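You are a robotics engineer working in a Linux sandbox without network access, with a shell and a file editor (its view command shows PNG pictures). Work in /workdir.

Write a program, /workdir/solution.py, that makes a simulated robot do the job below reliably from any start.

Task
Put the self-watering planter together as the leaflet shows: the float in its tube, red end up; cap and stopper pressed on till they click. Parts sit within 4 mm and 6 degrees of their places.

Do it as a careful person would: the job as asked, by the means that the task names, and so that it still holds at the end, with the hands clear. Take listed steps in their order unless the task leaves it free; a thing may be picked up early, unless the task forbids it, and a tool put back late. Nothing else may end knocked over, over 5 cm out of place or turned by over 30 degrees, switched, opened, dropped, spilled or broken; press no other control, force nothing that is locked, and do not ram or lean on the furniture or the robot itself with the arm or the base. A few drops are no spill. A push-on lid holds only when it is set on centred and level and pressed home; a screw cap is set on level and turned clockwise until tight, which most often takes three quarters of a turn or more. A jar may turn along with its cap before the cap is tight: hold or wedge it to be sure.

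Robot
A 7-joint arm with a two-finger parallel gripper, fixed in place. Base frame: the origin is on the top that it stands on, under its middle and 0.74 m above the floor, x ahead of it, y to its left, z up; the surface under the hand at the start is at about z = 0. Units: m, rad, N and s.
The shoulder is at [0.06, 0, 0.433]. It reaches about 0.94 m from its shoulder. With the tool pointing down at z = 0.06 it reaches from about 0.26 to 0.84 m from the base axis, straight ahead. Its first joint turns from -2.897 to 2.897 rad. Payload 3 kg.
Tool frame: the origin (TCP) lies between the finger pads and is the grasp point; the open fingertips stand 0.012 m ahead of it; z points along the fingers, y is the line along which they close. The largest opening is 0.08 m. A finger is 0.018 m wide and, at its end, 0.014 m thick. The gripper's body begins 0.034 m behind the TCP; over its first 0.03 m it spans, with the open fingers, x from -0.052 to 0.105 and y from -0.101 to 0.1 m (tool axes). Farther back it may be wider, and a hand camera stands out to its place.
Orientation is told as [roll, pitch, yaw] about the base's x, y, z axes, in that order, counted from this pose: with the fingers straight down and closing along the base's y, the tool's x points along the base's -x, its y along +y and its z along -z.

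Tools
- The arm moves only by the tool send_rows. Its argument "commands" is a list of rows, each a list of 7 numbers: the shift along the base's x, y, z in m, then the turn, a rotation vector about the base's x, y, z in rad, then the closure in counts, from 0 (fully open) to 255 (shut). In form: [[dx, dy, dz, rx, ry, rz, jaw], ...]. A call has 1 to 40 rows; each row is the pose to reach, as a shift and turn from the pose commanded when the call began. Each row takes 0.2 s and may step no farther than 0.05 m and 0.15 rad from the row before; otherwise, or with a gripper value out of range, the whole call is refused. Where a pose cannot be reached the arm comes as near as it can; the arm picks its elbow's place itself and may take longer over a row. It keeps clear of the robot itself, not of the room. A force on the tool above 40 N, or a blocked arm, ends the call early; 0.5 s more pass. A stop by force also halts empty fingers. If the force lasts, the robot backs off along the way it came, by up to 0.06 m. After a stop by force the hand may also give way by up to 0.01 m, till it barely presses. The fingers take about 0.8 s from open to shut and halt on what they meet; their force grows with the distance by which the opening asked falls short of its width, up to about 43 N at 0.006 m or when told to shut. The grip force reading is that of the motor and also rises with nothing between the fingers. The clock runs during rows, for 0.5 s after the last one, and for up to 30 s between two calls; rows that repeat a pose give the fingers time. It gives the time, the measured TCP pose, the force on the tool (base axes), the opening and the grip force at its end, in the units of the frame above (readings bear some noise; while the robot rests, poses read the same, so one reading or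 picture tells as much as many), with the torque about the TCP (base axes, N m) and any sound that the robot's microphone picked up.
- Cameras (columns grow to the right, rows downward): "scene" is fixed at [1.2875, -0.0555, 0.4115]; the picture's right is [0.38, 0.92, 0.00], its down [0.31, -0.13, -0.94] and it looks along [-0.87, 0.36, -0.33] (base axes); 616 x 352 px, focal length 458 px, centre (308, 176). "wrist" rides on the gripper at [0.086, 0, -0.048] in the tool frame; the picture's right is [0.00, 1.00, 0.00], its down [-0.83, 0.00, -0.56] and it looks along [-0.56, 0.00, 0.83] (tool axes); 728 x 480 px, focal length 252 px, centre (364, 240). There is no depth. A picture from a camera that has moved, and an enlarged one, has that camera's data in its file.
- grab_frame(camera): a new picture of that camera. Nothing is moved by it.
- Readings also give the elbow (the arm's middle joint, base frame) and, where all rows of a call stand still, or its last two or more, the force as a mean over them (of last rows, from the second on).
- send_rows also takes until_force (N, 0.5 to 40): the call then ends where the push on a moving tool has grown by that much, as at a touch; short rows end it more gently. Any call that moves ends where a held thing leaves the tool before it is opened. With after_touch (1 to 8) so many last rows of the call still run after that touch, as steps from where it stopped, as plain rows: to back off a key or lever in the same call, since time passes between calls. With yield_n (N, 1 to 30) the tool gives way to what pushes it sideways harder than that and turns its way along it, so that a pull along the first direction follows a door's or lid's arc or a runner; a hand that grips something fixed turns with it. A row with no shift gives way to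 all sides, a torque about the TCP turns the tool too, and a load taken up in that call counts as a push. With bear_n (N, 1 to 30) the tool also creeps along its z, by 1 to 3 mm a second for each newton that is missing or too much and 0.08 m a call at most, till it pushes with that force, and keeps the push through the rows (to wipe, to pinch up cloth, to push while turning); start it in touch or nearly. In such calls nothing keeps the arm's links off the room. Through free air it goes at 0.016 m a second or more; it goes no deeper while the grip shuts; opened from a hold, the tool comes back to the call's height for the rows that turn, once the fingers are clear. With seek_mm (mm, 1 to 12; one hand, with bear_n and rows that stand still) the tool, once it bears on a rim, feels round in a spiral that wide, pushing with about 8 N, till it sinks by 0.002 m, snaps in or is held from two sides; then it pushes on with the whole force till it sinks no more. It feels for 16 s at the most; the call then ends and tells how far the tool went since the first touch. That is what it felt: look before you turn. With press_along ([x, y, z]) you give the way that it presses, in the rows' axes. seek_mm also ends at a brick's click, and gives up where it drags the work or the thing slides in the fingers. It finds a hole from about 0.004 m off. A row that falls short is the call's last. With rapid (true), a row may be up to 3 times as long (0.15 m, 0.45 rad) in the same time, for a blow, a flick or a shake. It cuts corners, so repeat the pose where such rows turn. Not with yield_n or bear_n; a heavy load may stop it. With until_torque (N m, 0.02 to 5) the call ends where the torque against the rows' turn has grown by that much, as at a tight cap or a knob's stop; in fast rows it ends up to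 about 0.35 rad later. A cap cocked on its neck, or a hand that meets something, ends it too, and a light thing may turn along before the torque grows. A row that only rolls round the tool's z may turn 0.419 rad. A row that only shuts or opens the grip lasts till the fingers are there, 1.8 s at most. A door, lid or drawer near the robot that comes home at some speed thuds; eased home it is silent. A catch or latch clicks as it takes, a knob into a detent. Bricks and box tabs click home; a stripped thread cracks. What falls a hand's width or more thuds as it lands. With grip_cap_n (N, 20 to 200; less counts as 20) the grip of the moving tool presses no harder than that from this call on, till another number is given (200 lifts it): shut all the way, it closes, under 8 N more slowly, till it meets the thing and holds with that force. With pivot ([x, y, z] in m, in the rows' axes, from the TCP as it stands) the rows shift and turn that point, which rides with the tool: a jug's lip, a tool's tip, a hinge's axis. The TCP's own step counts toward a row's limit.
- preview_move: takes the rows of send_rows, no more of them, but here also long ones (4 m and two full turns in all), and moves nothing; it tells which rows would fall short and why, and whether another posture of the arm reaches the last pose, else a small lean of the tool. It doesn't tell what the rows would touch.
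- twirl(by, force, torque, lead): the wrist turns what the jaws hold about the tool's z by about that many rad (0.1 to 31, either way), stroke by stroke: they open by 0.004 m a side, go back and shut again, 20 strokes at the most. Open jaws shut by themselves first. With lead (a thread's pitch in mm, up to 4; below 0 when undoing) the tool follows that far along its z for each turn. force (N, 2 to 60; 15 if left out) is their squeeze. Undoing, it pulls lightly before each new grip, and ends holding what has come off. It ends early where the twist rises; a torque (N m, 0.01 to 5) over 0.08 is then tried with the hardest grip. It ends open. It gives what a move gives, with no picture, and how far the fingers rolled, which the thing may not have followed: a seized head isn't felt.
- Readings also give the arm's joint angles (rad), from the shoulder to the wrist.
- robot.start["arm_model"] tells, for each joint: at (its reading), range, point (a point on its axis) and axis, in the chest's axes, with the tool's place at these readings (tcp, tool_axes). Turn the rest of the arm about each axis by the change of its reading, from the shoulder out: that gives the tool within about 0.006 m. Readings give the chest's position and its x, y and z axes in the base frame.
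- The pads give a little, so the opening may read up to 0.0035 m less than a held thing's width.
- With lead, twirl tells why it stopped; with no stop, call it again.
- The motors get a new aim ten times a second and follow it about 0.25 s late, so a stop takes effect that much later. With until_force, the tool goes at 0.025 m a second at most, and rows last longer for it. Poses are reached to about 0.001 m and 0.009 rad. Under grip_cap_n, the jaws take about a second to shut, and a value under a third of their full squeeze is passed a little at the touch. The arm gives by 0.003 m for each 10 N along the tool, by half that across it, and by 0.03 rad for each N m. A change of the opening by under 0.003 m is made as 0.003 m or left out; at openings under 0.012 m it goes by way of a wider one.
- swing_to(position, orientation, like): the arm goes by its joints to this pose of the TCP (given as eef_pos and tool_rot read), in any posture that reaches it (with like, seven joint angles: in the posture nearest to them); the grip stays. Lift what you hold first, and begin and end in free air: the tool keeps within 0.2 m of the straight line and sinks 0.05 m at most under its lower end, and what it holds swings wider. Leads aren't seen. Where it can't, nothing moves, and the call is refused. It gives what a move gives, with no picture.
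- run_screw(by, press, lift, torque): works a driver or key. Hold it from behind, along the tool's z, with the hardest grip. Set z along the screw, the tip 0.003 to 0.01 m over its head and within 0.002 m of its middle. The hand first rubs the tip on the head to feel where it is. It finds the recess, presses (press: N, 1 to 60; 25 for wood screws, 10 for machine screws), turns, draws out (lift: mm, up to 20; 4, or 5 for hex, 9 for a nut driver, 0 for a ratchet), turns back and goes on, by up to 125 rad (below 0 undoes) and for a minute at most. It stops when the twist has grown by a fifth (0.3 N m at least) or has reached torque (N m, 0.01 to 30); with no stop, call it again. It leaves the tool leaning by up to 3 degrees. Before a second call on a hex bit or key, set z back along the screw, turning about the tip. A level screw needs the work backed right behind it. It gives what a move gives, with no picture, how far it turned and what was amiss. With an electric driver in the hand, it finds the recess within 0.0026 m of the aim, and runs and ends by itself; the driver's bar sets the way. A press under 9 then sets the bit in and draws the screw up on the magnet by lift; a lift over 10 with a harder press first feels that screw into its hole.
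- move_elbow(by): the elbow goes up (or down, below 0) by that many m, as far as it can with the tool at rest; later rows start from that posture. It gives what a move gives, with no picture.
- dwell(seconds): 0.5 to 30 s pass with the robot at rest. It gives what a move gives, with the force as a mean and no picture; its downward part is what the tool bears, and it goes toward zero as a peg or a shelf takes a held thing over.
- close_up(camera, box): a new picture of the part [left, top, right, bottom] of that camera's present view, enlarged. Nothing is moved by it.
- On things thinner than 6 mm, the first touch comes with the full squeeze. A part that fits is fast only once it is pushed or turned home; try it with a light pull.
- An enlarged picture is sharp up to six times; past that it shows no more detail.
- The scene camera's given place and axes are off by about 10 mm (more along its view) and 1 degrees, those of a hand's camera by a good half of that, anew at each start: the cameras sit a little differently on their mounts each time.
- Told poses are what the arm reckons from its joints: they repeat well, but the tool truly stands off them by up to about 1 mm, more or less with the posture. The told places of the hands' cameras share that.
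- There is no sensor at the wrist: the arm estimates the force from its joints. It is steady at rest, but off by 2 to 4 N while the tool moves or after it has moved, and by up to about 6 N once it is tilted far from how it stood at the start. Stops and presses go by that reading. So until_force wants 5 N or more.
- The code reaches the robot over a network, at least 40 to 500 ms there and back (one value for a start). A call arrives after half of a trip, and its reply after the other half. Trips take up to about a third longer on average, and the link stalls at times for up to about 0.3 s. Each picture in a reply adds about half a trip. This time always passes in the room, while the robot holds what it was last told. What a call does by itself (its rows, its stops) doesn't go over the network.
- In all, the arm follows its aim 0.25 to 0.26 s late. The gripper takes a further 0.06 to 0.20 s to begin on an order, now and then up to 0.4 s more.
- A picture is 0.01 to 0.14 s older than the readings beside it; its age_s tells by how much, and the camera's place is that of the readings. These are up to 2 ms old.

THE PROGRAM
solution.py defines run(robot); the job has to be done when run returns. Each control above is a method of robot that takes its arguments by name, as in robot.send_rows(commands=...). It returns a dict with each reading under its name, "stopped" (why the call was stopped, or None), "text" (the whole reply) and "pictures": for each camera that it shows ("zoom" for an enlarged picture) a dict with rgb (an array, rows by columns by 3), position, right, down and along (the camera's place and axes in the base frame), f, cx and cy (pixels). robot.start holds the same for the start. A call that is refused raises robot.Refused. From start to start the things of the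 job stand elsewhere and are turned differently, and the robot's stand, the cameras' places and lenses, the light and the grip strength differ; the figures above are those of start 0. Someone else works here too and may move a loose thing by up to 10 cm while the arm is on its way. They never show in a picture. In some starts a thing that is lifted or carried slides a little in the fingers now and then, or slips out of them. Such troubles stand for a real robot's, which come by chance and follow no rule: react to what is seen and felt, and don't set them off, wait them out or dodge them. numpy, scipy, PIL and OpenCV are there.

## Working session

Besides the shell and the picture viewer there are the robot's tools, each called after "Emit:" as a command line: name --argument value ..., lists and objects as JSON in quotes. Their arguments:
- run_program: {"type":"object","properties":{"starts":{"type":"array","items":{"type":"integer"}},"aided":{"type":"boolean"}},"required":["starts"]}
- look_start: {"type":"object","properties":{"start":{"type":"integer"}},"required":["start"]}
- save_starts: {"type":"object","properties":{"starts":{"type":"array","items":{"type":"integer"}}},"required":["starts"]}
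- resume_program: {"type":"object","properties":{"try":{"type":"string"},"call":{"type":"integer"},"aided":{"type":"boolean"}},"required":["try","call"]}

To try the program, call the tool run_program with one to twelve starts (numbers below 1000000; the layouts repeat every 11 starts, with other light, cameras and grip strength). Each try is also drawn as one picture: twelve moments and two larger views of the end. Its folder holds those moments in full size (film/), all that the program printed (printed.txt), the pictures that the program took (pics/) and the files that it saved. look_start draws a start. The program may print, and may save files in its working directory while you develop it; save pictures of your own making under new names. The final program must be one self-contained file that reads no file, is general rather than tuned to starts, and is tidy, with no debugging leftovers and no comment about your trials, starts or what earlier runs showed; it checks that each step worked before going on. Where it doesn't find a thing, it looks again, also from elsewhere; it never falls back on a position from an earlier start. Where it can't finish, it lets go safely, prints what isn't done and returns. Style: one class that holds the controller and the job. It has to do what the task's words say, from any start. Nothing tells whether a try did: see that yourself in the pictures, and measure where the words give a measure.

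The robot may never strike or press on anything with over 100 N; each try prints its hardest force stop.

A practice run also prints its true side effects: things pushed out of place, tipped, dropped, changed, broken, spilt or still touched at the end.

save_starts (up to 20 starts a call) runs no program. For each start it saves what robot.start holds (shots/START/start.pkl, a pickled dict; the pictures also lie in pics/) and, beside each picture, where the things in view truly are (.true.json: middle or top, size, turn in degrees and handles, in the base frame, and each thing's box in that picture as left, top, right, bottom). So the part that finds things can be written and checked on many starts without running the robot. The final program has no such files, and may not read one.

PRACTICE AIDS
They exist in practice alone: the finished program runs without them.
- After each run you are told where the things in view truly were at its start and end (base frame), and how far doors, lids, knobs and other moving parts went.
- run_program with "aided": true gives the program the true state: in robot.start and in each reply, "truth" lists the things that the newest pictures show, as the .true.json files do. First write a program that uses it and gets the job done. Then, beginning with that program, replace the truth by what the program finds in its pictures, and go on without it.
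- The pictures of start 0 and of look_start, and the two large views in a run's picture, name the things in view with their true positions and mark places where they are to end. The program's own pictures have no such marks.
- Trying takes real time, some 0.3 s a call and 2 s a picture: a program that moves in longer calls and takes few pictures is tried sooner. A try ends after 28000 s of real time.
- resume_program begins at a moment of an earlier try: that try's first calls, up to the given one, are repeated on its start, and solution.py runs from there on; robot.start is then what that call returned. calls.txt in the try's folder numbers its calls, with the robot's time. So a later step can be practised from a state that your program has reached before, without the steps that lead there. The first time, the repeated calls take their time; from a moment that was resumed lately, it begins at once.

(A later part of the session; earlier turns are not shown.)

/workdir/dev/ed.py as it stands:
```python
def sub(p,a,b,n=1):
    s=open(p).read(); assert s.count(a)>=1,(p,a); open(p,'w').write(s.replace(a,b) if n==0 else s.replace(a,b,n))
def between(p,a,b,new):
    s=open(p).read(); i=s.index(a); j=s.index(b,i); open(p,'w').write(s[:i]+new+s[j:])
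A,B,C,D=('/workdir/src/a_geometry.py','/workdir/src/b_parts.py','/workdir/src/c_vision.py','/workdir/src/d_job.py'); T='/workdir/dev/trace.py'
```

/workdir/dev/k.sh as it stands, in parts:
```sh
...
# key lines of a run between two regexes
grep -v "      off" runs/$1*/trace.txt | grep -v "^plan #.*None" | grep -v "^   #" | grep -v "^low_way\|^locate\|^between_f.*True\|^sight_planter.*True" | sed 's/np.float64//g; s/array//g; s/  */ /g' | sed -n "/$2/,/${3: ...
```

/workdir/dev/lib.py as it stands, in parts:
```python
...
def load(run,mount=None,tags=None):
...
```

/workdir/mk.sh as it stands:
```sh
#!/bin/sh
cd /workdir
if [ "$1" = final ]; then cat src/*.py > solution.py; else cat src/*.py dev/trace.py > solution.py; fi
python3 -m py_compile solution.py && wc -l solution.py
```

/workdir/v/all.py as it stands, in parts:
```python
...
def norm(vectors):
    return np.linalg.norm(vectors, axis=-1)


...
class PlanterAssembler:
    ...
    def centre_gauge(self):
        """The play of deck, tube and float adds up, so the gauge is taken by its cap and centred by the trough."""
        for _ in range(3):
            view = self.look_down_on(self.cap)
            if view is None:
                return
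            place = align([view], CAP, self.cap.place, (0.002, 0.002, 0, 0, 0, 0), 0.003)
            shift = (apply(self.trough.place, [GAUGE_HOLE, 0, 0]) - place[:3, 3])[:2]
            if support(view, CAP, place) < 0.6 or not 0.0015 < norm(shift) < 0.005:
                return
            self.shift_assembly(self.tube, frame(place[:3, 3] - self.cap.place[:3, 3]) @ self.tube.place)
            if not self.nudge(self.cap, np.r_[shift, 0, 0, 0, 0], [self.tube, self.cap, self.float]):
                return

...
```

```bash
cd /workdir; ls -t dev | tr '\n' ' '; echo; grep -l "random\|rng" dev/*.py | tr '\n' ' '; sed -n '/# -* looking/,/def uncovered/p' src/d_job.py
```

```text
final_086.py t65.py resume.txt t64.py t63.py t62.py t61.py t60.py drops.txt t59.py t58.py t57.py t56.py t55.py t54.py t53.py trace.py t52.py t51.py t50.py o.sh t86.py err.py final_075.py t85.py t84.py t83.py t82.py t41b.py t81.py k.sh t80.py slips.py t72.py t71.py t70.py t69.py t68.py t67.py t66.py last_dev.py t49.py t48.py t47.py v.sh t46.py t45.py t44.py t43.py t42.py trace.txt t41.py show.py t40.py t39.py t38.py t34.py t37.py lib.py pics.py t35.py t36.py t33.py t32.py t31.py t30.py t29.py t28.py t27.py bench.py t26.py t25.py t24.py t23.py t22.py crop.py s.sh t21.py t20.py t19.py t18.py t17.py t16.py probe8.py t11.py t15.py t14.py t13.py t12.py map.py t10.py t9.py t8.py recal.py off.py ed.py pad_fit.py pad_view.py mount_truth.py leaf_fit.py seed_views.py seed_eval.py slides.py exp1.py exp_head.py tr.sh sum.py t7.py t6.py t5.py room.py t3.py t4.py t2.py t1.py e7.py base.py e6.py e5.py e4.py m4.py e3.py m3.py m2.py mv.py m1.py e2.py e1.py 
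dev/bench.py dev/final_075.py dev/final_086.py dev/last_dev.py dev/seed_eval.py dev/trace.py     # ------------------------------------------------------------ looking

    def look(self, around=None):
        """A picture of the wrist camera, enlarged to the given points if there are any."""
        tool = tool_frame(self.pose)
        if around is None:
            picture = self.robot.grab_frame(camera='wrist')['pictures']['wrist']
        else:
            whole = self.robot.start['pictures']['wrist']
            size = np.array(whole['rgb'].shape[1::-1])
            lens = SimpleNamespace(eye=tool @ self.camera @ self.mount, f=whole['f'], centre=size / 2)
            pixels = project(lens, around)
            low, high = np.clip(pixels.min(0) - 25, 0, size - 120), np.clip(pixels.max(0) + 25, 120, size)
            picture = self.robot.close_up(camera='wrist', box=[int(edge) for edge in (*low, *high)])['pictures']['zoom']
        view = make_view(picture, self.gains, self.mount)
        view.tool = tool
        covers = [(tool, finger_boxes(self.reading['finger_gap'])), (np.eye(4), [MOUNTING_PLATE, POLE])]
        return screened(view, covers + [(self.board.place, [RACK])] * (not self.board.missing))

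    def hover_over(self, point, range_, yaw=None, lean=0.4):
        """Brings the camera to look at a point from about that far; that lean of the hand looks straight down."""
        self.unwind()
        sight = self.camera[:3, :3] @ np.array([0, -0.2, 0.98])
        obstacles, options = self.obstacles(), []
        bodies = self.bodies(0.08, self.held and (self.held.part, self.grasp))
        for angles in itertools.product(np.arange(24) * np.pi / 12, (0.4, 0.2, 0.0, -0.2, -0.4, 0.6)):
            tool = tool_frame(np.array([0, 0, 0, *angles, 0]))
            tool[:3, 3] = point[:3] - apply(tool, self.camera[:3, 3] + range_ * sight)
            tool[2, 3] = max(tool[2, 3], self.lowest)
            pose = pose_of(tool)
            if self.strain(pose) < 0.8 and clearance(pose, bodies, obstacles, 0.04) > 0.03:
                turning = 0.25 * abs(pose[3] - self.pose[3]) if yaw is None else abs(wrap(pose[3] - yaw))
                options.append((2 * abs(pose[4] - lean) + self.strain(pose) + turning, pose))
        routes = (self.route_to(pose) for _, pose in sorted(options, key=lambda option: option[0])[:12])
        route = next(filter(None, routes), None)
        return route is not None and self.follow(route)

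    def candidates(self, view, item, rests, near, radius):
        """(support, place) of what resembles a thing in a view and is no other thing, the best first."""
        others = [other.place[:3, 3] for other in self.things
                  if other is not item and other.part is item.part and not other.missing]
        ground = self.ground if item.part.size[0] < 0.1 else lambda point: 0.0
        return [(quality, place) for quality, place in detect(view, item.part, rests, near, radius, ground)
                if all(norm(other - place[:3, 3]) > 0.025 for other in others)]

    def adopt(self, view, item, near, radius):
        """Searches a view for a standing thing that isn't where it was, or hasn't been seen yet."""
        kind = item.part
        for quality, place in self.candidates(view, item, standing(kind), near, radius)[:1]:
            if quality > kind.sure:
                item.place = settled(view, kind, place, self.ground(place[:3, 3]) if kind.size[0] < 0.1 else 0.0)
                item.missing = False
                return True
        return False

    def confirm(self, view, item, slack=0.0):
        """The place near its last one, or slack farther, at which a view shows a loose thing; or None."""
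        give = (0.005, 0.005, 0, 0, 0, 0.1 if item.part.symmetry or tilt(item.place) > 0.5 else 0)
        shifts = np.vstack([np.zeros(3), ring(slack, 0, count=6 * bool(slack))])
        fits = [align([view], item.part, frame(shift) @ item.place, give) for shift in shifts]
        quality = np.array([support(view, item.part, fit) for fit in fits])
        best = np.argmax(quality - 0.05 * shifts.any(1))
        return fits[best] if quality[best] > 0.6 * item.part.sure else None

    def refresh(self, view, wanted):
        """Measures the wanted thing, and follows the other loose things that were moved; False where it isn't shown."""
        shown = False
        self.follow_board(view)
        for item in self.things:
            if item.carrier or item is self.held or item.part in (TROUGH, BOARD):
                continue
            if item.place is None:
                self.adopt(view, item, view.eye[:3, 3], 0.25)
            elif norm(item.place[:3, 3] - view.eye[:3, 3]) < 0.45 and outline(view, item.part, item.place).share > 0.4:
                place = None if item.missing else self.confirm(view, item, 0.005 * (item is wanted))
                if place is not None and item is wanted:
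                    item.place, shown = right_way([view], item.part, place) if tilt(place) > 0.3 else place, True
                elif place is None and (item.missing or contrast(view, item.part, item.place)[0] < 0.1):
                    adopted = item.part is not TUBE and self.adopt(view, item, item.place[:3, 3], 0.13)
                    shown |= adopted and item is wanted
        return shown

    def find_board(self, views):
        """Finds the board under the float, as it best suits all views of it with the float in its socket."""
        foot = self.float.place[:3, 3]
        near = [view for view in views if norm(view.eye[:3, 3] - foot) < 0.55 and in_sight(view, foot + 0.09 * UP)]
        places = [place @ upright(0, 0, 0, flip)
                  for view in near[-2:] for place in board_places(view, foot) for flip in (0, np.pi)]
        merits = [np.mean([contrast(view, BOARD, place)[0] for view in near])
                  - 3 * norm((apply(place, FLOAT_SOCKET) - foot)[:2]) for place in places]
        if max(merits, default=0) > 0.5:
            self.board.place, self.board.missing = places[np.argmax(merits)], False

    def follow_board(self, view):
        """Takes note where a view shows that the board was moved, with the tube that stands in its rack."""
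        before = self.board.place
        if (self.board.missing or norm(before[:3, 3] - view.eye[:3, 3]) > 0.45
                or outline(view, BOARD, before).share < 0.5 or contrast(view, BOARD, before)[0] > 0.55):
            return
        place = max([before, *board_places(view, before[:3, 3])], key=lambda option: contrast(view, BOARD, option)[0])
        if contrast(view, BOARD, place)[0] > max(0.55, contrast(view, BOARD, before)[0] + 0.25):
            self.board.place = turned_like(place, before)
            if norm(self.tube.place[:3, 3] - apply(before, TUBE_SOCKET)) < 0.005:
                self.tube.place = self.board.place @ frame(TUBE_SOCKET)

    def stations(self):
        """Points of the table to look at: along the line of work that the scene camera shows, then all in reach."""
        picture = self.robot.grab_frame(camera='scene')['pictures']['scene']
        view = make_view(picture, colour_cast(picture['rgb']), np.eye(4))
        troughs = detect(view, TROUGH, standing(TROUGH), SHOULDER, 0.8)
        trough = troughs[0][1] if troughs else upright(*self.pose[:2], 0, azimuth(self.pose) + np.pi / 2)
        boards = [found for side in (-0.3, 0.3)
                  for found in detect(view, BOARD, standing(BOARD), apply(trough, [side, 0, 0]), 0.12)]
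        quality, board = max(boards, key=lambda found: found[0], default=(0, None))
        self.set_row(board if quality > BOARD.sure else trough, 0.02)
        along = self.row[:3, 0] * np.sign(self.row[:3, 0] @ (trough[:3, 3] - SHOULDER))
        yield from (trough[:3, 3] * [1, 1, 0] + side * along for side in (0, -0.3, 0.3))
        grid = [SHOULDER * [1, 1, 0] + turn(angle * UP)[:, 0] * radius
                for angle in np.arange(-2.2, 2.3, 0.55) for radius in (0.38, 0.65)]
        yield from sorted(grid, key=lambda point: norm(point - trough[:3, 3]))[:9]

    def set_row(self, place, margin=0.0):
        place = upright(*place[:2, 3], 0, heading(place) + np.pi * (local(place, SHOULDER)[1] > 0))
        self.row = place @ frame((0, -margin, 0))

    def survey(self):
        """Finds all things and what stands around them, and calibrates the camera on the way."""
        self.grip(0.08)
        pairs, views, sides = [], [], [1.6, 3.1]
        for count, point in enumerate(self.stations(), 1):
            self.lowest = 0.3
            if self.hover_over(point, 0.42):
                first = self.look()
                aside = [shifted(self.pose, side * tool_frame(self.pose)[:3, 1]) for side in (0.04, -0.04)]
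                self.follow([min(aside, key=lambda pose: self.strain(pose) + local(self.row, pose[:3])[1])])
                pairs.append((first, self.look()))
                views += pairs[-1]
                self.study(views, first)
            self.lowest = 0.0
            if count < 3:
                continue
            self.clutter = self.unexplained(pairs)
            for yaw in list(sides) if count == 3 or not self.board.missing else ():
                point = point if self.board.missing else self.board.place[:3, 3]
                if self.hover_over(point, 0.3, azimuth(point) + yaw):
                    if not self.board.missing:
                        sides.remove(yaw)
                    views.append(self.look())
                    self.study(views, views[-1])
                    self.clutter = self.unexplained(pairs)
            if not any(item.missing for item in self.things):
                return

    def study(self, views, view):
        """Looks for the things still missing in a new view, and fits the camera's mount to all that is known."""
        for item in self.things:
            if item.missing and item.part not in (BOARD, TUBE):
                self.adopt(view, item, view.eye[:3, 3], 0.35)
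        self.forget_strays()
        if self.tube.missing and not self.float.missing:
            self.find_board(views)
        if not self.board.missing:
            self.set_row(self.board.place)
            if self.tube.missing:
                self.tube.place = self.board.place @ frame(TUBE_SOCKET)
                self.tube.missing = self.confirm(view, self.tube) is None
        known = [(item, [other for other in views if norm(other.eye[:3, 3] - item.place[:3, 3]) < 0.55] or [view])
                 for item in self.things if not (item.missing or item.carrier or item is self.deck.carrier)]
        for item, near in known:
            if item.part not in (TROUGH, BOARD, DECK):
                level = self.ground(item.place[:3, 3])
                item.place = settled(near[-1], item.part, item.place, min(level, 0.009))
        sightings = [entry for entry in known if entry[0].part in (DECK, STOPPER, CAP, BASKET) or len(known) < 5]
        if sightings and not self.deck.carrier:
            self.mount = calibrate(sightings, self.mount)
        for other in views:
            other.eye = other.told @ self.mount
        for item, near in known:
            give = (0.01, 0.01, 0, 0, 0, 0.05 * bool(item.part.symmetry))
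            item.place = align(near, item.part, item.place, give, 0.008)

    def forget_strays(self):
        """The small parts come together on one board: a find far from the others is a picture on the leaflet."""
        finds = [item for item in self.things
                 if item.part not in (TROUGH, BOARD, DECK) and not (item.missing or item.carrier)]
        if len(finds) > 2:
            middle = np.median([item.place[:3, 3] for item in finds], 0)
            for item in finds:
                if norm(item.place[:3, 3] - middle) > 0.35:
                    item.place, item.missing = None, True

    def unexplained(self, pairs):
        """The raised points in pairs of views that belong to no known thing, each with a column down to the table."""
        points = np.vstack([np.zeros((0, 3))] + [raised_points(*pair) for pair in pairs])
        known = [apply(item.place, item.part.skin) for item in self.things if not item.missing]
        points = points[cKDTree(np.vstack([ROBOT_SKIN, *known])[:, :2]).query(points[:, :2])[0] > 0.04]
        columns = [points[points[:, 2] > drop] - drop * UP for drop in np.arange(0, 0.4, 0.025)]
        return np.unique(np.round(np.vstack(columns) / 0.012), axis=0) * 0.012

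    def find(self, item):
        """Looks for a loose thing, however it lies: from above its last place, then from round about."""
        if item.place is None:
            self.survey()
            return not item.missing
        kind, last = item.part, apply(item.place, item.part.middle) * [1, 1, 0]
        former = [item.place] * int(apply(item.place, kind.skin)[:, 2].min() < self.ground(last) + 0.005)
        former += [item.origin] * (item.origin is not None)
        item.missing, self.lowest, finds, tried = True, 0.16, [], []
        self.grip(0.08)
        for point in self.search_points(last, [place[:3, 3] * [1, 1, 0] for place in former]):
            if not self.hover_over(point, 0.3):
                continue
            view = self.look_for(item)
            hints = self.hints(view, item, point, 0.2)
            for place in former:
                place = align([view], kind, place, (0.003, 0.003, 0, 0, 0, 0.1 * bool(kind.symmetry)), 0.005)
                near = norm(place[:2, 3] - point[:2]) < 0.05
                hints += [(max(support(view, kind, place), 0.5 * kind.sure * near), place, apply(place, kind.middle))]
            hints = [hint for hint in hints if all(norm(hint[2] - spot) > 0.02 for spot in tried)]
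            quality, _, point = max(hints, key=lambda hint: hint[0], default=(0, None, None))
            if quality > 0.4 * kind.sure:
                sides = self.side_views(item, point)
                hints += [hint for side in sides for hint in self.hints(side, item, point, 0.03)]
                places = [turned_like(place, item.place) if kind.holes else place for quality, place, middle in hints
                          if quality > 0.4 * kind.sure and norm(middle - point) < 0.05]
                finds.append(locate([view, *sides], kind, places, self.ground))
                tried.append(point)
                if finds[-1][0] > 0.85 * kind.sure:
                    break
        quality, place = max(finds, key=lambda find: find[0], default=(0, None))
        if quality > 0.6 * kind.sure:
            item.place, item.missing = place, False
        self.lowest = 0.0
        return not item.missing

    def hints(self, view, item, near, radius):
        """(support, place, middle) of all in a view that resembles a thing, standing or fallen."""
        return [(quality, place, apply(place, item.part.middle)) for rests in (standing(item.part), *fallen(item.part))
                for quality, place in self.candidates(view, item, rests, near, radius)]

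    def search_points(self, last, likely):
        """Points of the table to search: round a thing's last place, the likely ones, then all along the row."""
        shifts = ((0, 0), (0, -0.16), (0.16, 0), (-0.16, 0), (0, 0.1))
        points = [last + self.row[:3, :2] @ shift for shift in shifts] + likely
        grid = [apply(self.row, [along, across, 0]) * [1, 1, 0]
                for along in np.arange(-0.9, 1, 0.2) for across in (-0.5, -0.32, -0.14, 0.1)]
        return points + sorted((point for point in grid if 0.25 < norm((point - SHOULDER)[:2]) < 0.8
                                and norm(points - point).min() > 0.1), key=lambda point: norm(point - last))[:14]

    def look_for(self, item, around=None):
        """A picture in which no other thing passes for this one."""
        others = [(other.part.seated if other.carrier else other.part, other.place) for other in self.things
                  if other is not item and not other.missing]
        return blinded(self.look(around), {colour for _, colour in item.part.solids} & COLOURS.keys(), others)

    def side_views(self, item, point):
        """Two near pictures of a point, from different sides."""
        around = point + CUBE * (0.035 + item.part.bounds[0, 1].max()) * [1, 1, 0.3]
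        yaws = sorted(azimuth(point) + np.array([-0.2, 1.8]), key=lambda yaw: abs(yaw - self.pose[3]))
        return [self.look_for(item, around) for yaw in yaws if self.hover_over(point, 0.22, yaw, 0.0)]

    def find_planter(self):
        """Measures the trough from above, by its deck once that is in; it looks farther where it was moved."""
        base = self.deck if self.deck.carrier else self.trough
        looks = base.part.seated
        for range_, yaw in ((0.25, None), (0.34, heading(base.place)), (0.3, heading(base.place) + np.pi)):
            lean = max(self.pose[4], 0) if self.held else 0.4
            if not self.hover_over(np.r_[base.place[:2, 3], 0.07], range_, yaw, lean):
                continue
            view = self.uncovered(self.look())
            place = align([view], looks, base.place, (0.005, 0.005, 0, 0, 0, 0.03))
            found = [(support(view, looks, place), place)]
            if found[0][0] < 0.7:
                level = base.place[2, 3]
                found += [(quality, settled(view, looks, place, level)) for quality, place in
                          detect(view, looks, standing(looks), base.place[:3, 3], 0.14, lambda point: level)]
            quality, place = max(found, key=lambda entry: entry[0])
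            if quality > 0.5:
                place = turned_like(place, base.place)
                if (base is self.trough and not self.held
                        and self.hover_over(place[:3, 3] + 0.07 * UP, 0.25, self.pose[3] + np.pi)):
                    place = align([view, self.look()], looks, place, (0.005, 0.005, 0, 0, 0, 0.03))
                if not self.held or norm(place[:3, 3] - base.place[:3, 3]) > 0.008:
                    self.shift_assembly(self.trough, place @ np.linalg.inv(base.place) @ self.trough.place)
                return True
        return False

    def uncovered(self, view):
```

```bash
cd /workdir/dev; cat > t87.py <<'E'
from lib import *
for run in sys.argv[1:]:
  for d in sorted(glob.glob(f'/workdir/runs/{run}*')):
    if not os.path.exists(d+'/log.pkl'): continue
    L=pickle.load(open(d+'/log.pkl','rb')); T=L[-1]['truth']
    tr=[t for t in T if t['name']=='planter trough']
    if not tr: continue
    y=[round((t['yaw']-tr[0]['yaw']+180)%360-180) for t in T if t['name']=='seedling plug']
    if any(abs(v)>90 for v in y): print(d[-12:],int(d.split('start')[1])%11,y, open(d+'/trace.txt').read().count('left the'))
E
python3 t87.py 07 080; grep -n "seedling" ../runs/078_start309/trace.txt | grep "^[0-9]*:\(plan\|lower\|nudge\)" | sed 's/np.float64//g; s/array//g; s/  */ /g' | cut -c1-160
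```

```text
070_start248 6 [0, -180] 4
073_start257 4 [178, -1] 0
073_start262 9 [-180, 0] 1
078_start306 9 [-180, 0] 1
079_start310 2 [-180, 0] 1
282:plan #158 23.2s ('seedling', (([0.676, 0.314, 0.069, 0.913, 0. , 0. ]), (0.054), ([0., 0., 1.]), (14.41)))
308:lower #172 0.0s (True, 'seedling', ([0.2, 0.6, 0.2]), 0, ([ 0.95, 0. , -0. ]))
316:plan #176 41.7s ('seedling', (([0.738, 0.314, 0.069, 0.912, 0. , 0. ]), (0.054), ([0., 0., 1.]), (10.86)))
341:lower #190 0.0s (True, 'seedling', ([-0.1, -0.3, 0.4]), 0, ([0.94, 0. , 0. ]))
```

```bash
cd /workdir; sed -n 1,84p dev/trace.py | cut -c1-220 | grep -n "_wrap(\|def " | head -50
```

```text
9:def _p(*a): print(*a,file=_F,flush=True)
10:def _err(item,place=None):
18:    def __init__(s,r): s._r=r; s.start=r.start; s.Refused=r.Refused; s.n=0
19:    def __getattr__(s,name):
20:        def f(**k):
41:def _wrap(name,show):
43:    def g(self,*a,**k):
47:_wrap('study',lambda s,r,*a:(s.mount[:3,3]*1e3).round(1).tolist()+[t.part.name for t in s.things if t.missing])
48:_wrap('survey',lambda s,r:'\n   '+'\n   '.join(_err(t) for t in s.things))
49:_wrap('plan',lambda s,r,i,t,h:(i.part.name,r and (r.pose,round(r.opening,3),r.way,round(r.cost,2))))
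50:_wrap('plan_tow',lambda s,r,h:r and (r.pose,len(r.lift),r.lift[-1],r.spot))
51:_wrap('drag',lambda s,r,i,*a:_err(i))
52:_wrap('plan_shove',lambda s,r,h:r and (r.pose,r.lift[-1]-r.pose))
53:_wrap('refresh',lambda s,r,v,i:(r,_err(i)))
54:_wrap('find',lambda s,r,i:(r,_err(i)))
55:_wrap('pick',lambda s,r,i,t:(bool(r),i.part.name,'drag' if r and not r.target else 'aside' if r and not r.target.carrier else ''))
56:_wrap('find_planter',lambda s,r:(r,_err(s.trough)))
57:_wrap('between_fingers',lambda s,r,i:(r,_err(i)))
58:_wrap('sight_load',lambda s,r,v:(_err(s.held,tool_frame(s.pose)@s.grasp),round(support(v,s.held.part,tool_frame(s.pose)@s.grasp),2)))
59:_wrap('sight_planter',lambda s,r,v:(r,_err(s.deck if s.deck.carrier else s.trough)))
60:_wrap('insert',lambda s,r,t:(r,t.part.name))
61:_wrap('lower',lambda s,r,t,h,d,sp:(r,t.part.name,((s.pose-h)[:3]*1e3).round(1),round(d*1e3),h[3:].round(2)))
62:_wrap('inspect',lambda s,r,i,t:(r,_err(i),(local(t.carrier.place@t.offset,i.place[:3,3])*1e3).round(1)))
63:for _n in globals().get('_MORE',()): _wrap(_n,lambda s,r,*a:str(r)[:60])
65:def _send2(s,poses,**o):
71:def _bring2(s,t):
77:def locate(views,looks,hints,ground):
79:_wrap('low_way',lambda s,r,g:np.array(r)[:,:4].round(2).tolist() if r else r)
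80:_wrap('nudge',lambda s,r,i,c,m:(r,c,_err(m[0])))
81:_wrap('look_down_on',lambda s,r,i:(r is not None,_err(s.trough),'cap rel',r is not None and i is s.cap and [(local(s.trough.place,f[:3,3])*1e3-[108,0,104]).round(1).tolist()+[round(support(r,CAP,f),2)] for f in [align([r
82:_wrap('press_home',lambda s,r,i:(r,s.clicked))
```

```bash
cd /workdir; for d in runs/07[78]*; do echo -n "${d: -3} "; grep "^look_down_on" $d/trace.txt | grep -o "cap rel', \[\[[^]]*\]" | sed "s/cap rel', \[//; s/np.float64//g" | tr '\n' ' '; echo; done
```

```text
296 [1.2, 0.3, -0.5, (1.0)] 
297 [0.1, 0.4, -0.3, (0.95)] 
298 [-0.3, 1.1, 0.5, (0.89)] 
299 [1.1, 2.5, 0.1, (0.92)] [-0.5, -0.2, 0.1, (0.91)] 
300 [0.5, 0.7, 0.0, (0.91)] 
301 [-0.5, 1.0, 0.3, (0.99)] 
302 [-0.2, 1.5, 0.4, (0.93)] [-0.1, 0.7, 0.4, (0.88)] 
303 [1.3, -0.2, 0.6, (0.96)] 
304 [1.8, -0.4, 0.3, (0.88)] [0.6, -0.7, 0.3, (0.89)] 
305 [2.0, -0.0, 0.4, (1.0)] [0.8, -0.9, 0.4, (1.0)] 
306 [1.4, 1.0, -0.3, (0.99)] [-0.1, 0.6, -0.3, (0.91)] 
307 [-1.2, 1.7, -0.4, (0.94)] [-0.0, 0.9, -0.4, (0.98)] 
308 [0.5, 0.5, -0.6, (0.97)] 
309 [0.2, -0.1, -0.3, (0.97)] 
310 [1.7, -0.5, -0.5, (1.0)] [0.2, 0.7, -0.5, (1.0)] 
311 [1.1, 1.6, 0.1, (0.99)] [0.1, -0.9, 0.1, (1.0)] 
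312 [-0.6, 1.7, -0.2, (0.97)] [0.2, 0.2, -0.2, (0.99)] 
313 [0.2, -0.0, 0.5, (0.9)] 
```

```bash
cd /workdir; cat > /tmp/e.py <<'E'
exec(open('dev/ed.py').read())
sub(D,"not 0.0015 < norm(shift) < 0.005","not 0.0011 < norm(shift) < 0.005")
E
python3 /tmp/e.py; ./mk.sh; cat dev/drops.txt
```

```text
2389 solution.py
{}
```

Emit:
run_program --starts '[331,332,333,334,335,336,337,338,339,340,341,342]' --aided true

```text
start 331: the program ran to its end; ended at 498 s after 209 calls; force stops 0; side effects: none; picture: runs/087_start331/film.png
truly, at the start (base frame, m): planter trough middle [0.312, 0.268, 0.035], turned 1.0 degrees; planter deck middle [0.007, 0.296, 0.012], turned 24.0 degrees; gauge tube middle [0.545, 0.235, 0.061], turned 0.0 degrees; gauge float middle [0.605, 0.235, 0.053], turned 0.0 degrees; net basket middle [0.535, 0.315, 0.032], turned 0.0 degrees; seedling plug middle [0.675, 0.315, 0.056], turned 0.0 degrees; net basket middle [0.607, 0.315, 0.032], turned 0.0 degrees; seedling plug middle [0.738, 0.315, 0.056], turned 0.0 degrees; filler stopper middle [0.735, 0.235, 0.021], turned 0.0 degrees; gauge cap middle [0.67, 0.235, 0.016], turned 0.0 degrees; planter leaflet middle [0.023, 0.537, 0.133], turned 4.0 degrees; yellow t-shirt middle [0.426, 0.508, 0.032], its own corners (two of the hem, then the upper outer ends) [[0.431, 0.429, 0.001], [0.422, 0.501, 0.001], [0.524, 0.557, 0.001], [0.349, 0.453, 0.001]], the middle of its top edge [0.448, 0.592, 0.005], 20% lying open
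truly, at the end (base frame, m): planter trough middle [0.312, 0.268, 0.035], turned 1.0 degrees; planter deck middle [0.311, 0.268, 0.07], turned 1.0 degrees; gauge tube middle [0.42, 0.271, 0.062], turned 0.0 degrees; gauge float middle [0.42, 0.271, 0.058], turned -2.0 degrees; net basket middle [0.368, 0.268, 0.051], turned -88.0 degrees; seedling plug middle [0.367, 0.269, 0.079], turned 1.0 degrees; net basket middle [0.255, 0.266, 0.051], turned 17.0 degrees; seedling plug middle [0.256, 0.267, 0.079], turned -179.0 degrees; filler stopper middle [0.311, 0.268, 0.084], turned 1.0 degrees; gauge cap middle [0.42, 0.271, 0.111], turned 1.0 degrees; yellow t-shirt middle [0.426, 0.508, 0.032], its own corners (two of the hem, then the upper outer ends) [[0.431, 0.429, 0.001], [0.422, 0.501, 0.001], [0.524, 0.557, 0.001], [0.349, 0.453, 0.001]], the middle of its top edge [0.448, 0.592, 0.005], 20% lying open; seedling board middle [0.635, 0.28, 0.018], turned 0.0 degrees

start 332: the program ran to its end; ended at 572 s after 241 calls; force stops 0; side effects: none; picture: runs/087_start332/film.png
truly, at the start (base frame, m): planter trough middle [0.423, 0.297, 0.035], turned -3.0 degrees; planter deck middle [0.12, 0.291, 0.012], turned -18.0 degrees; gauge tube middle [0.645, 0.235, 0.061], turned 0.0 degrees; gauge float middle [0.705, 0.235, 0.053], turned 0.0 degrees; net basket middle [0.635, 0.315, 0.032], turned 0.0 degrees; seedling plug middle [0.775, 0.315, 0.056], turned 0.0 degrees; net basket middle [0.707, 0.315, 0.032], turned 0.0 degrees; seedling plug middle [0.838, 0.315, 0.056], turned 0.0 degrees; filler stopper middle [0.835, 0.235, 0.021], turned 0.0 degrees; gauge cap middle [0.77, 0.235, 0.016], turned 0.0 degrees
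truly, at the end (base frame, m): planter trough middle [0.423, 0.297, 0.035], turned -3.0 degrees; planter deck middle [0.423, 0.296, 0.07], turned -3.0 degrees; gauge tube middle [0.532, 0.291, 0.062], turned -4.0 degrees; gauge float middle [0.531, 0.29, 0.058], turned -3.0 degrees; net basket middle [0.48, 0.294, 0.051], turned -2.0 degrees; seedling plug middle [0.479, 0.293, 0.079], turned -3.0 degrees; net basket middle [0.366, 0.299, 0.051], turned 12.0 degrees; seedling plug middle [0.367, 0.298, 0.079], turned -3.0 degrees; filler stopper middle [0.423, 0.296, 0.084], turned 29.0 degrees; gauge cap middle [0.532, 0.291, 0.111], turned -3.0 degrees; yellow t-shirt middle [0.526, 0.508, 0.032], its own corners (two of the hem, then the upper outer ends) [[0.531, 0.429, 0.001], [0.522, 0.501, 0.001], [0.624, 0.557, 0.001], [0.449, 0.453, 0.001]], the middle of its top edge [0.548, 0.592, 0.005], 20% lying open; seedling board middle [0.735, 0.28, 0.018], turned 0.0 degrees; planter leaflet middle [0.165, 0.531, 0.133], turned 6.0 degrees

start 333: the program ran to its end; ended at 571 s after 240 calls; force stops 0; side effects: none; picture: runs/087_start333/film.png
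truly, at the start (base frame, m): planter trough middle [0.427, 0.294, 0.035], turned 4.0 degrees; planter deck middle [0.112, 0.265, 0.012], turned -18.0 degrees; gauge tube middle [0.645, 0.235, 0.061], turned 0.0 degrees; gauge float middle [0.705, 0.235, 0.053], turned 0.0 degrees; net basket middle [0.635, 0.315, 0.032], turned 0.0 degrees; seedling plug middle [0.775, 0.315, 0.056], turned 0.0 degrees; net basket middle [0.707, 0.315, 0.032], turned 0.0 degrees; seedling plug middle [0.838, 0.315, 0.056], turned 0.0 degrees; filler stopper middle [0.835, 0.235, 0.021], turned 0.0 degrees; gauge cap middle [0.77, 0.235, 0.016], turned 0.0 degrees
truly, at the end (base frame, m): planter trough middle [0.427, 0.294, 0.035], turned 4.0 degrees; planter deck middle [0.428, 0.294, 0.07], turned 4.0 degrees; gauge tube middle [0.535, 0.3, 0.062], turned -3.0 degrees; gauge float middle [0.536, 0.302, 0.058], turned 9.0 degrees; net basket middle [0.484, 0.297, 0.051], turned 4.0 degrees; seedling plug middle [0.484, 0.296, 0.079], turned 4.0 degrees; net basket middle [0.372, 0.291, 0.051], turned 26.0 degrees; seedling plug middle [0.372, 0.289, 0.079], turned 4.0 degrees; filler stopper middle [0.428, 0.294, 0.084], turned -11.0 degrees; gauge cap middle [0.535, 0.3, 0.111], turned 19.0 degrees; yellow t-shirt middle [0.526, 0.508, 0.032], its own corners (two of the hem, then the upper outer ends) [[0.53, 0.429, 0.001], [0.522, 0.501, 0.001], [0.624, 0.557, 0.001], [0.449, 0.453, 0.001]], the middle of its top edge [0.548, 0.592, 0.005], 20% lying open; seedling board middle [0.735, 0.28, 0.018], turned 0.0 degrees; planter leaflet middle [0.195, 0.527, 0.133], turned -2.0 degrees

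start 334: the program ran to its end; ended at 558 s after 241 calls; force stops 0; side effects: none; picture: runs/087_start334/film.png
truly, at the start (base frame, m): planter trough middle [0.403, 0.262, 0.035], turned 11.0 degrees; planter deck middle [0.079, 0.27, 0.012], turned 14.0 degrees; gauge tube middle [0.645, 0.235, 0.061], turned 0.0 degrees; gauge float middle [0.705, 0.235, 0.053], turned 0.0 degrees; net basket middle [0.635, 0.315, 0.032], turned 0.0 degrees; seedling plug middle [0.775, 0.315, 0.056], turned 0.0 degrees; net basket middle [0.707, 0.315, 0.032], turned 0.0 degrees; seedling plug middle [0.838, 0.315, 0.056], turned 0.0 degrees; filler stopper middle [0.835, 0.235, 0.021], turned 0.0 degrees; gauge cap middle [0.77, 0.235, 0.016], turned 0.0 degrees
truly, at the end (base frame, m): planter trough middle [0.403, 0.262, 0.035], turned 11.0 degrees; planter deck middle [0.404, 0.263, 0.07], turned 11.0 degrees; gauge tube middle [0.509, 0.282, 0.062], turned 4.0 degrees; gauge float middle [0.51, 0.282, 0.058], turned 4.0 degrees; net basket middle [0.458, 0.272, 0.051], turned -72.0 degrees; seedling plug middle [0.458, 0.271, 0.079], turned 10.0 degrees; net basket middle [0.349, 0.253, 0.051], turned -4.0 degrees; seedling plug middle [0.348, 0.251, 0.079], turned 11.0 degrees; filler stopper middle [0.404, 0.263, 0.084], turned -5.0 degrees; gauge cap middle [0.509, 0.282, 0.111], turned 4.0 degrees; yellow t-shirt middle [0.526, 0.508, 0.032], its own corners (two of the hem, then the upper outer ends) [[0.531, 0.429, 0.001], [0.522, 0.501, 0.001], [0.624, 0.557, 0.001], [0.449, 0.453, 0.001]], the middle of its top edge [0.548, 0.592, 0.005], 20% lying open; seedling board middle [0.735, 0.28, 0.018], turned 0.0 degrees

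start 335: the program ran to its end; ended at 549 s after 228 calls; force stops 0; side effects: none; picture: runs/087_start335/film.png
truly, at the start (base frame, m): planter trough middle [0.408, 0.297, 0.035], turned 3.0 degrees; planter deck middle [0.098, 0.261, 0.012], turned 16.0 degrees; gauge tube middle [0.645, 0.235, 0.061], turned 0.0 degrees; gauge float middle [0.705, 0.235, 0.053], turned 0.0 degrees; net basket middle [0.635, 0.315, 0.032], turned 0.0 degrees; seedling plug middle [0.775, 0.315, 0.056], turned 0.0 degrees; net basket middle [0.707, 0.315, 0.032], turned 0.0 degrees; seedling plug middle [0.838, 0.315, 0.056], turned 0.0 degrees; filler stopper middle [0.835, 0.235, 0.021], turned 0.0 degrees; gauge cap middle [0.77, 0.235, 0.016], turned 0.0 degrees; planter leaflet middle [0.139, 0.53, 0.133], turned 9.0 degrees
truly, at the end (base frame, m): planter trough middle [0.408, 0.297, 0.035], turned 3.0 degrees; planter deck middle [0.409, 0.297, 0.07], turned 3.0 degrees; gauge tube middle [0.517, 0.303, 0.062], turned 3.0 degrees; gauge float middle [0.518, 0.303, 0.058], turned 3.0 degrees; net basket middle [0.466, 0.299, 0.051], turned 11.0 degrees; seedling plug middle [0.465, 0.3, 0.079], turned 4.0 degrees; net basket middle [0.354, 0.294, 0.051], turned 18.0 degrees; seedling plug middle [0.353, 0.293, 0.079], turned 3.0 degrees; filler stopper middle [0.409, 0.297, 0.084], turned -11.0 degrees; gauge cap middle [0.517, 0.303, 0.111], turned 4.0 degrees; yellow t-shirt middle [0.526, 0.508, 0.032], its own corners (two of the hem, then the upper outer ends) [[0.53, 0.429, 0.001], [0.522, 0.501, 0.001], [0.624, 0.557, 0.001], [0.449, 0.453, 0.001]], the middle of its top edge [0.548, 0.592, 0.005], 20% lying open; seedling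 board middle [0.735, 0.28, 0.018], turned 0.0 degrees; planter leaflet middle [0.139, 0.53, 0.133], turned 9.0 degrees

start 336: the program ran to its end; ended at 579 s after 217 calls; force stops 0; side effects: none; picture: runs/087_start336/film.png
truly, at the start (base frame, m): planter trough middle [0.305, 0.3, 0.035], turned -11.0 degrees; planter deck middle [0.012, 0.276, 0.012], turned 16.0 degrees; gauge tube middle [0.544, 0.229, 0.061], turned 0.0 degrees; gauge float middle [0.604, 0.229, 0.053], turned 0.0 degrees; net basket middle [0.534, 0.309, 0.032], turned 0.0 degrees; seedling plug middle [0.674, 0.31, 0.056], turned 0.0 degrees; net basket middle [0.606, 0.309, 0.032], turned 0.0 degrees; seedling plug middle [0.737, 0.31, 0.056], turned 0.0 degrees; filler stopper middle [0.734, 0.23, 0.021], turned 0.0 degrees; gauge cap middle [0.669, 0.23, 0.016], turned 0.0 degrees; seedling board middle [0.634, 0.274, 0.018], turned 0.0 degrees
truly, at the end (base frame, m): planter trough middle [0.305, 0.3, 0.035], turned -11.0 degrees; planter deck middle [0.306, 0.299, 0.07], turned -11.0 degrees; gauge tube middle [0.412, 0.279, 0.062], turned -2.0 degrees; gauge float middle [0.413, 0.278, 0.058], turned -12.0 degrees; net basket middle [0.361, 0.288, 0.051], turned -4.0 degrees; seedling plug middle [0.359, 0.288, 0.079], turned -11.0 degrees; net basket middle [0.251, 0.309, 0.051], turned 11.0 degrees; seedling plug middle [0.25, 0.31, 0.079], turned -12.0 degrees; filler stopper middle [0.306, 0.299, 0.084], turned -7.0 degrees; gauge cap middle [0.412, 0.279, 0.111], turned -3.0 degrees; planter leaflet middle [0.041, 0.533, 0.133], turned 3.0 degrees; yellow t-shirt middle [0.426, 0.508, 0.032], its own corners (two of the hem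, then the upper outer ends) [[0.431, 0.429, 0.001], [0.422, 0.501, 0.001], [0.524, 0.557, 0.001], [0.349, 0.453, 0.001]], the middle of its top edge [0.448, 0.592, 0.005], 20% lying open

start 337: the program ran to its end; ended at 574 s after 209 calls; force stops 0; side effects: none; picture: runs/087_start337/film.png
truly, at the start (base frame, m): planter trough middle [0.305, 0.265, 0.035], turned -13.0 degrees; planter deck middle [0.007, 0.274, 0.012], turned 7.0 degrees; gauge tube middle [0.545, 0.235, 0.061], turned 0.0 degrees; gauge float middle [0.605, 0.235, 0.053], turned 0.0 degrees; net basket middle [0.535, 0.315, 0.032], turned 0.0 degrees; seedling plug middle [0.675, 0.315, 0.056], turned 0.0 degrees; net basket middle [0.607, 0.315, 0.032], turned 0.0 degrees; seedling plug middle [0.738, 0.315, 0.056], turned 0.0 degrees; filler stopper middle [0.735, 0.235, 0.021], turned 0.0 degrees; gauge cap middle [0.67, 0.235, 0.016], turned 0.0 degrees; seedling board middle [0.635, 0.28, 0.018], turned 0.0 degrees
truly, at the end (base frame, m): planter trough middle [0.305, 0.265, 0.035], turned -13.0 degrees; planter deck middle [0.305, 0.265, 0.07], turned -13.0 degrees; gauge tube middle [0.41, 0.241, 0.062], turned 3.0 degrees; gauge float middle [0.411, 0.241, 0.058], turned 5.0 degrees; net basket middle [0.36, 0.252, 0.051], turned -103.0 degrees; seedling plug middle [0.36, 0.25, 0.079], turned -11.0 degrees; net basket middle [0.25, 0.277, 0.051], turned 2.0 degrees; seedling plug middle [0.251, 0.275, 0.079], turned -13.0 degrees; filler stopper middle [0.305, 0.265, 0.084], turned -6.0 degrees; gauge cap middle [0.41, 0.241, 0.111], turned 3.0 degrees; yellow t-shirt middle [0.426, 0.508, 0.032], its own corners (two of the hem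, then the upper outer ends) [[0.431, 0.429, 0.001], [0.422, 0.501, 0.001], [0.524, 0.557, 0.001], [0.349, 0.453, 0.001]], the middle of its top edge [0.448, 0.592, 0.005], 20% lying open; planter leaflet middle [-0.015, 0.529, 0.133], turned -7.0 degrees

start 338: the program ran to its end; ended at 801 s after 362 calls; force stops 0; side effects: none; picture: runs/087_start338/film.png
truly, at the start (base frame, m): planter trough middle [0.016, 0.448, 0.035], turned 28.0 degrees; planter deck middle [-0.226, 0.197, 0.012], turned 66.0 degrees; gauge tube middle [0.219, 0.552, 0.061], turned 45.0 degrees; gauge float middle [0.262, 0.594, 0.053], turned 45.0 degrees; net basket middle [0.155, 0.601, 0.032], turned 45.0 degrees; seedling plug middle [0.254, 0.7, 0.056], turned 45.0 degrees; net basket middle [0.206, 0.652, 0.032], turned 45.0 degrees; seedling plug middle [0.299, 0.745, 0.056], turned 45.0 degrees; filler stopper middle [0.353, 0.686, 0.021], turned 45.0 degrees; gauge cap middle [0.307, 0.64, 0.016], turned 45.0 degrees; seedling board middle [0.251, 0.647, 0.018], turned 45.0 degrees
truly, at the end (base frame, m): planter trough middle [0.016, 0.448, 0.035], turned 28.0 degrees; planter deck middle [0.016, 0.447, 0.07], turned 28.0 degrees; gauge tube middle [0.113, 0.498, 0.062], turned 46.0 degrees; gauge float middle [0.113, 0.497, 0.058], turned 42.0 degrees; net basket middle [0.066, 0.473, 0.051], turned 28.0 degrees; seedling plug middle [0.066, 0.474, 0.079], turned 28.0 degrees; net basket middle [-0.034, 0.421, 0.051], turned 35.0 degrees; seedling plug middle [-0.032, 0.422, 0.079], turned 28.0 degrees; filler stopper middle [0.016, 0.447, 0.084], turned 35.0 degrees; gauge cap middle [0.113, 0.498, 0.111], turned 44.0 degrees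; yellow t-shirt middle [-0.058, 0.66, 0.032], its own corners (two of the hem, then the upper outer ends) [[0.001, 0.608, 0.001], [-0.056, 0.652, 0.001], [-0.024, 0.765, 0.001], [-0.074, 0.567, 0.001]], the middle of its top edge [-0.102, 0.735, 0.005], 20% lying open; seedling board middle [0.25, 0.646, 0.018], turned 45.0 degrees

start 339: the program ran to its end; ended at 491 s after 220 calls; force stops 0; side effects: none; picture: runs/087_start339/film.png
truly, at the start (base frame, m): planter trough middle [0.408, 0.262, 0.035], turned 8.0 degrees; planter deck middle [0.068, 0.274, 0.012], turned -8.0 degrees; gauge tube middle [0.645, 0.235, 0.061], turned 0.0 degrees; gauge float middle [0.705, 0.235, 0.053], turned 0.0 degrees; net basket middle [0.635, 0.315, 0.032], turned 0.0 degrees; seedling plug middle [0.775, 0.315, 0.056], turned 0.0 degrees; net basket middle [0.707, 0.315, 0.032], turned 0.0 degrees; seedling plug middle [0.838, 0.315, 0.056], turned 0.0 degrees; filler stopper middle [0.835, 0.235, 0.021], turned 0.0 degrees; gauge cap middle [0.77, 0.235, 0.016], turned 0.0 degrees; planter leaflet middle [0.141, 0.538, 0.133], turned -2.0 degrees; yellow t-shirt middle [0.526, 0.508, 0.032], its own corners (two of the hem, then the upper outer ends) [[0.531, 0.429, 0.001], [0.522, 0.501, 0.001], [0.624, 0.557, 0.001], [0.449, 0.453, 0.001]], the middle of its top edge [0.548, 0.592, 0.005], 20% lying open
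truly, at the end (base frame, m): planter trough middle [0.408, 0.262, 0.035], turned 8.0 degrees; planter deck middle [0.408, 0.262, 0.07], turned 8.0 degrees; gauge tube middle [0.515, 0.278, 0.062], turned 0.0 degrees; gauge float middle [0.515, 0.278, 0.058], turned 1.0 degrees; net basket middle [0.462, 0.27, 0.051], turned 16.0 degrees; seedling plug middle [0.464, 0.27, 0.079], turned 9.0 degrees; net basket middle [0.352, 0.253, 0.051], turned 24.0 degrees; seedling plug middle [0.353, 0.252, 0.079], turned 9.0 degrees; filler stopper middle [0.408, 0.262, 0.084], turned -5.0 degrees; gauge cap middle [0.515, 0.278, 0.111], turned 26.0 degrees; yellow t-shirt middle [0.526, 0.508, 0.032], its own corners (two of the hem, then the upper outer ends) [[0.531, 0.429, 0.001], [0.522, 0.501, 0.001], [0.624, 0.557, 0.001], [0.449, 0.453, 0.001]], the middle of its top edge [0.548, 0.592, 0.005], 20% lying open; seedling board middle [0.735, 0.28, 0.018], turned 0.0 degrees

start 340: the program ran to its end; ended at 501 s after 206 calls; force stops 0; side effects: none; picture: runs/087_start340/film.png
truly, at the start (base frame, m): planter trough middle [0.427, 0.263, 0.035], turned -5.0 degrees; planter deck middle [0.08, 0.261, 0.012], turned 7.0 degrees; gauge tube middle [0.645, 0.235, 0.061], turned 0.0 degrees; gauge float middle [0.705, 0.235, 0.053], turned 0.0 degrees; net basket middle [0.635, 0.315, 0.032], turned 0.0 degrees; seedling plug middle [0.775, 0.315, 0.056], turned 0.0 degrees; net basket middle [0.707, 0.315, 0.032], turned 0.0 degrees; seedling plug middle [0.838, 0.315, 0.056], turned 0.0 degrees; filler stopper middle [0.835, 0.235, 0.021], turned 0.0 degrees; gauge cap middle [0.77, 0.235, 0.016], turned 0.0 degrees
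truly, at the end (base frame, m): planter trough middle [0.427, 0.263, 0.035], turned -5.0 degrees; planter deck middle [0.428, 0.263, 0.07], turned -5.0 degrees; gauge tube middle [0.536, 0.254, 0.062], turned -4.0 degrees; gauge float middle [0.535, 0.254, 0.058], turned 4.0 degrees; net basket middle [0.483, 0.258, 0.051], turned 33.0 degrees; seedling plug middle [0.482, 0.259, 0.079], turned -3.0 degrees; net basket middle [0.371, 0.267, 0.051], turned 10.0 degrees; seedling plug middle [0.371, 0.266, 0.079], turned -4.0 degrees; filler stopper middle [0.428, 0.263, 0.084], turned 18.0 degrees; gauge cap middle [0.536, 0.254, 0.111], turned 2.0 degrees; yellow t-shirt middle [0.526, 0.508, 0.032], its own corners (two of the hem, then the upper outer ends) [[0.53, 0.429, 0.001], [0.522, 0.501, 0.001], [0.624, 0.557, 0.001], [0.449, 0.453, 0.001]], the middle of its top edge [0.548, 0.592, 0.005], 20% lying open; seedling board middle [0.735, 0.28, 0.018], turned 0.0 degrees
truly, parts that move: brown carton back bottom flap turns from 90 (shut) to 0 (open) degrees: 0 at the start, 0 to 0 on the way, 0 at the end; brown carton front bottom flap turns from 90 (shut) to 0 (open) degrees: 0 at the start, 0 to 0 on the way, 0 at the end; brown carton left bottom flap turns from 90 (shut) to 0 (open) degrees: 0 at the start, 0 to 0 on the way, 0 at the end

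start 341: the program ran to its end; ended at 671 s after 267 calls; force stops 0; side effects: none; picture: runs/087_start341/film.png
truly, at the start (base frame, m): planter trough middle [0.444, 0.282, 0.035], turned 2.0 degrees; planter deck middle [0.131, 0.299, 0.012], turned 24.0 degrees; gauge tube middle [0.645, 0.235, 0.061], turned 0.0 degrees; gauge float middle [0.705, 0.235, 0.053], turned 0.0 degrees; net basket middle [0.635, 0.315, 0.032], turned 0.0 degrees; seedling plug middle [0.775, 0.315, 0.056], turned 0.0 degrees; net basket middle [0.707, 0.315, 0.032], turned 0.0 degrees; seedling plug middle [0.838, 0.315, 0.056], turned 0.0 degrees; filler stopper middle [0.835, 0.235, 0.021], turned 0.0 degrees; gauge cap middle [0.77, 0.235, 0.016], turned 0.0 degrees; planter leaflet middle [0.144, 0.54, 0.133], turned 5.0 degrees
truly, at the end (base frame, m): planter trough middle [0.444, 0.282, 0.035], turned 2.0 degrees; planter deck middle [0.442, 0.281, 0.07], turned 2.0 degrees; gauge tube middle [0.551, 0.284, 0.062], turned 1.0 degrees; gauge float middle [0.551, 0.285, 0.058], turned 2.0 degrees; net basket middle [0.498, 0.283, 0.051], turned -29.0 degrees; seedling plug middle [0.498, 0.283, 0.079], turned 2.0 degrees; net basket middle [0.387, 0.28, 0.051], turned -20.0 degrees; seedling plug middle [0.387, 0.279, 0.079], turned 1.0 degrees; filler stopper middle [0.442, 0.281, 0.084], turned -13.0 degrees; gauge cap middle [0.551, 0.284, 0.111], turned 2.0 degrees; yellow t-shirt middle [0.526, 0.508, 0.032], its own corners (two of the hem, then the upper outer ends) [[0.531, 0.429, 0.001], [0.522, 0.501, 0.001], [0.624, 0.557, 0.001], [0.449, 0.453, 0.001]], the middle of its top edge [0.548, 0.592, 0.005], 20% lying open; seedling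 board middle [0.735, 0.28, 0.018], turned 0.0 degrees

start 342: the program ran to its end; ended at 663 s after 245 calls; force stops 0; side effects: none; picture: runs/087_start342/film.png
truly, at the start (base frame, m): planter trough middle [0.312, 0.268, 0.035], turned 1.0 degrees; planter deck middle [0.007, 0.296, 0.012], turned 24.0 degrees; gauge tube middle [0.545, 0.235, 0.061], turned 0.0 degrees; gauge float middle [0.605, 0.235, 0.053], turned 0.0 degrees; net basket middle [0.535, 0.315, 0.032], turned 0.0 degrees; seedling plug middle [0.675, 0.315, 0.056], turned 0.0 degrees; net basket middle [0.607, 0.315, 0.032], turned 0.0 degrees; seedling plug middle [0.738, 0.315, 0.056], turned 0.0 degrees; filler stopper middle [0.735, 0.235, 0.021], turned 0.0 degrees; gauge cap middle [0.67, 0.235, 0.016], turned 0.0 degrees; yellow t-shirt middle [0.426, 0.508, 0.032], its own corners (two of the hem, then the upper outer ends) [[0.431, 0.429, 0.001], [0.422, 0.501, 0.001], [0.524, 0.557, 0.001], [0.349, 0.453, 0.001]], the middle of its top edge [0.448, 0.592, 0.005], 20% lying open; seedling board middle [0.635, 0.28, 0.018], turned 0.0 degrees
truly, at the end (base frame, m): planter trough middle [0.312, 0.268, 0.035], turned 1.0 degrees; planter deck middle [0.314, 0.267, 0.07], turned 1.0 degrees; gauge tube middle [0.422, 0.27, 0.062], turned 2.0 degrees; net basket middle [0.369, 0.269, 0.051], turned -88.0 degrees; seedling plug middle [0.367, 0.269, 0.079], turned -179.0 degrees; net basket middle [0.256, 0.267, 0.051], turned 17.0 degrees; seedling plug middle [0.255, 0.267, 0.079], turned 1.0 degrees; filler stopper middle [0.314, 0.267, 0.084], turned 1.0 degrees; gauge cap middle [0.422, 0.27, 0.111], turned 2.0 degrees; yellow t-shirt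 middle [0.426, 0.508, 0.032], its own corners (two of the hem, then the upper outer ends) [[0.431, 0.429, 0.001], [0.422, 0.501, 0.001], [0.524, 0.557, 0.001], [0.349, 0.453, 0.001]], the middle of its top edge [0.448, 0.592, 0.005], 20% lying open; planter leaflet middle [0.023, 0.537, 0.133], turned 4.0 degrees; seedling board middle [0.635, 0.28, 0.018], turned 0.0 degrees
```

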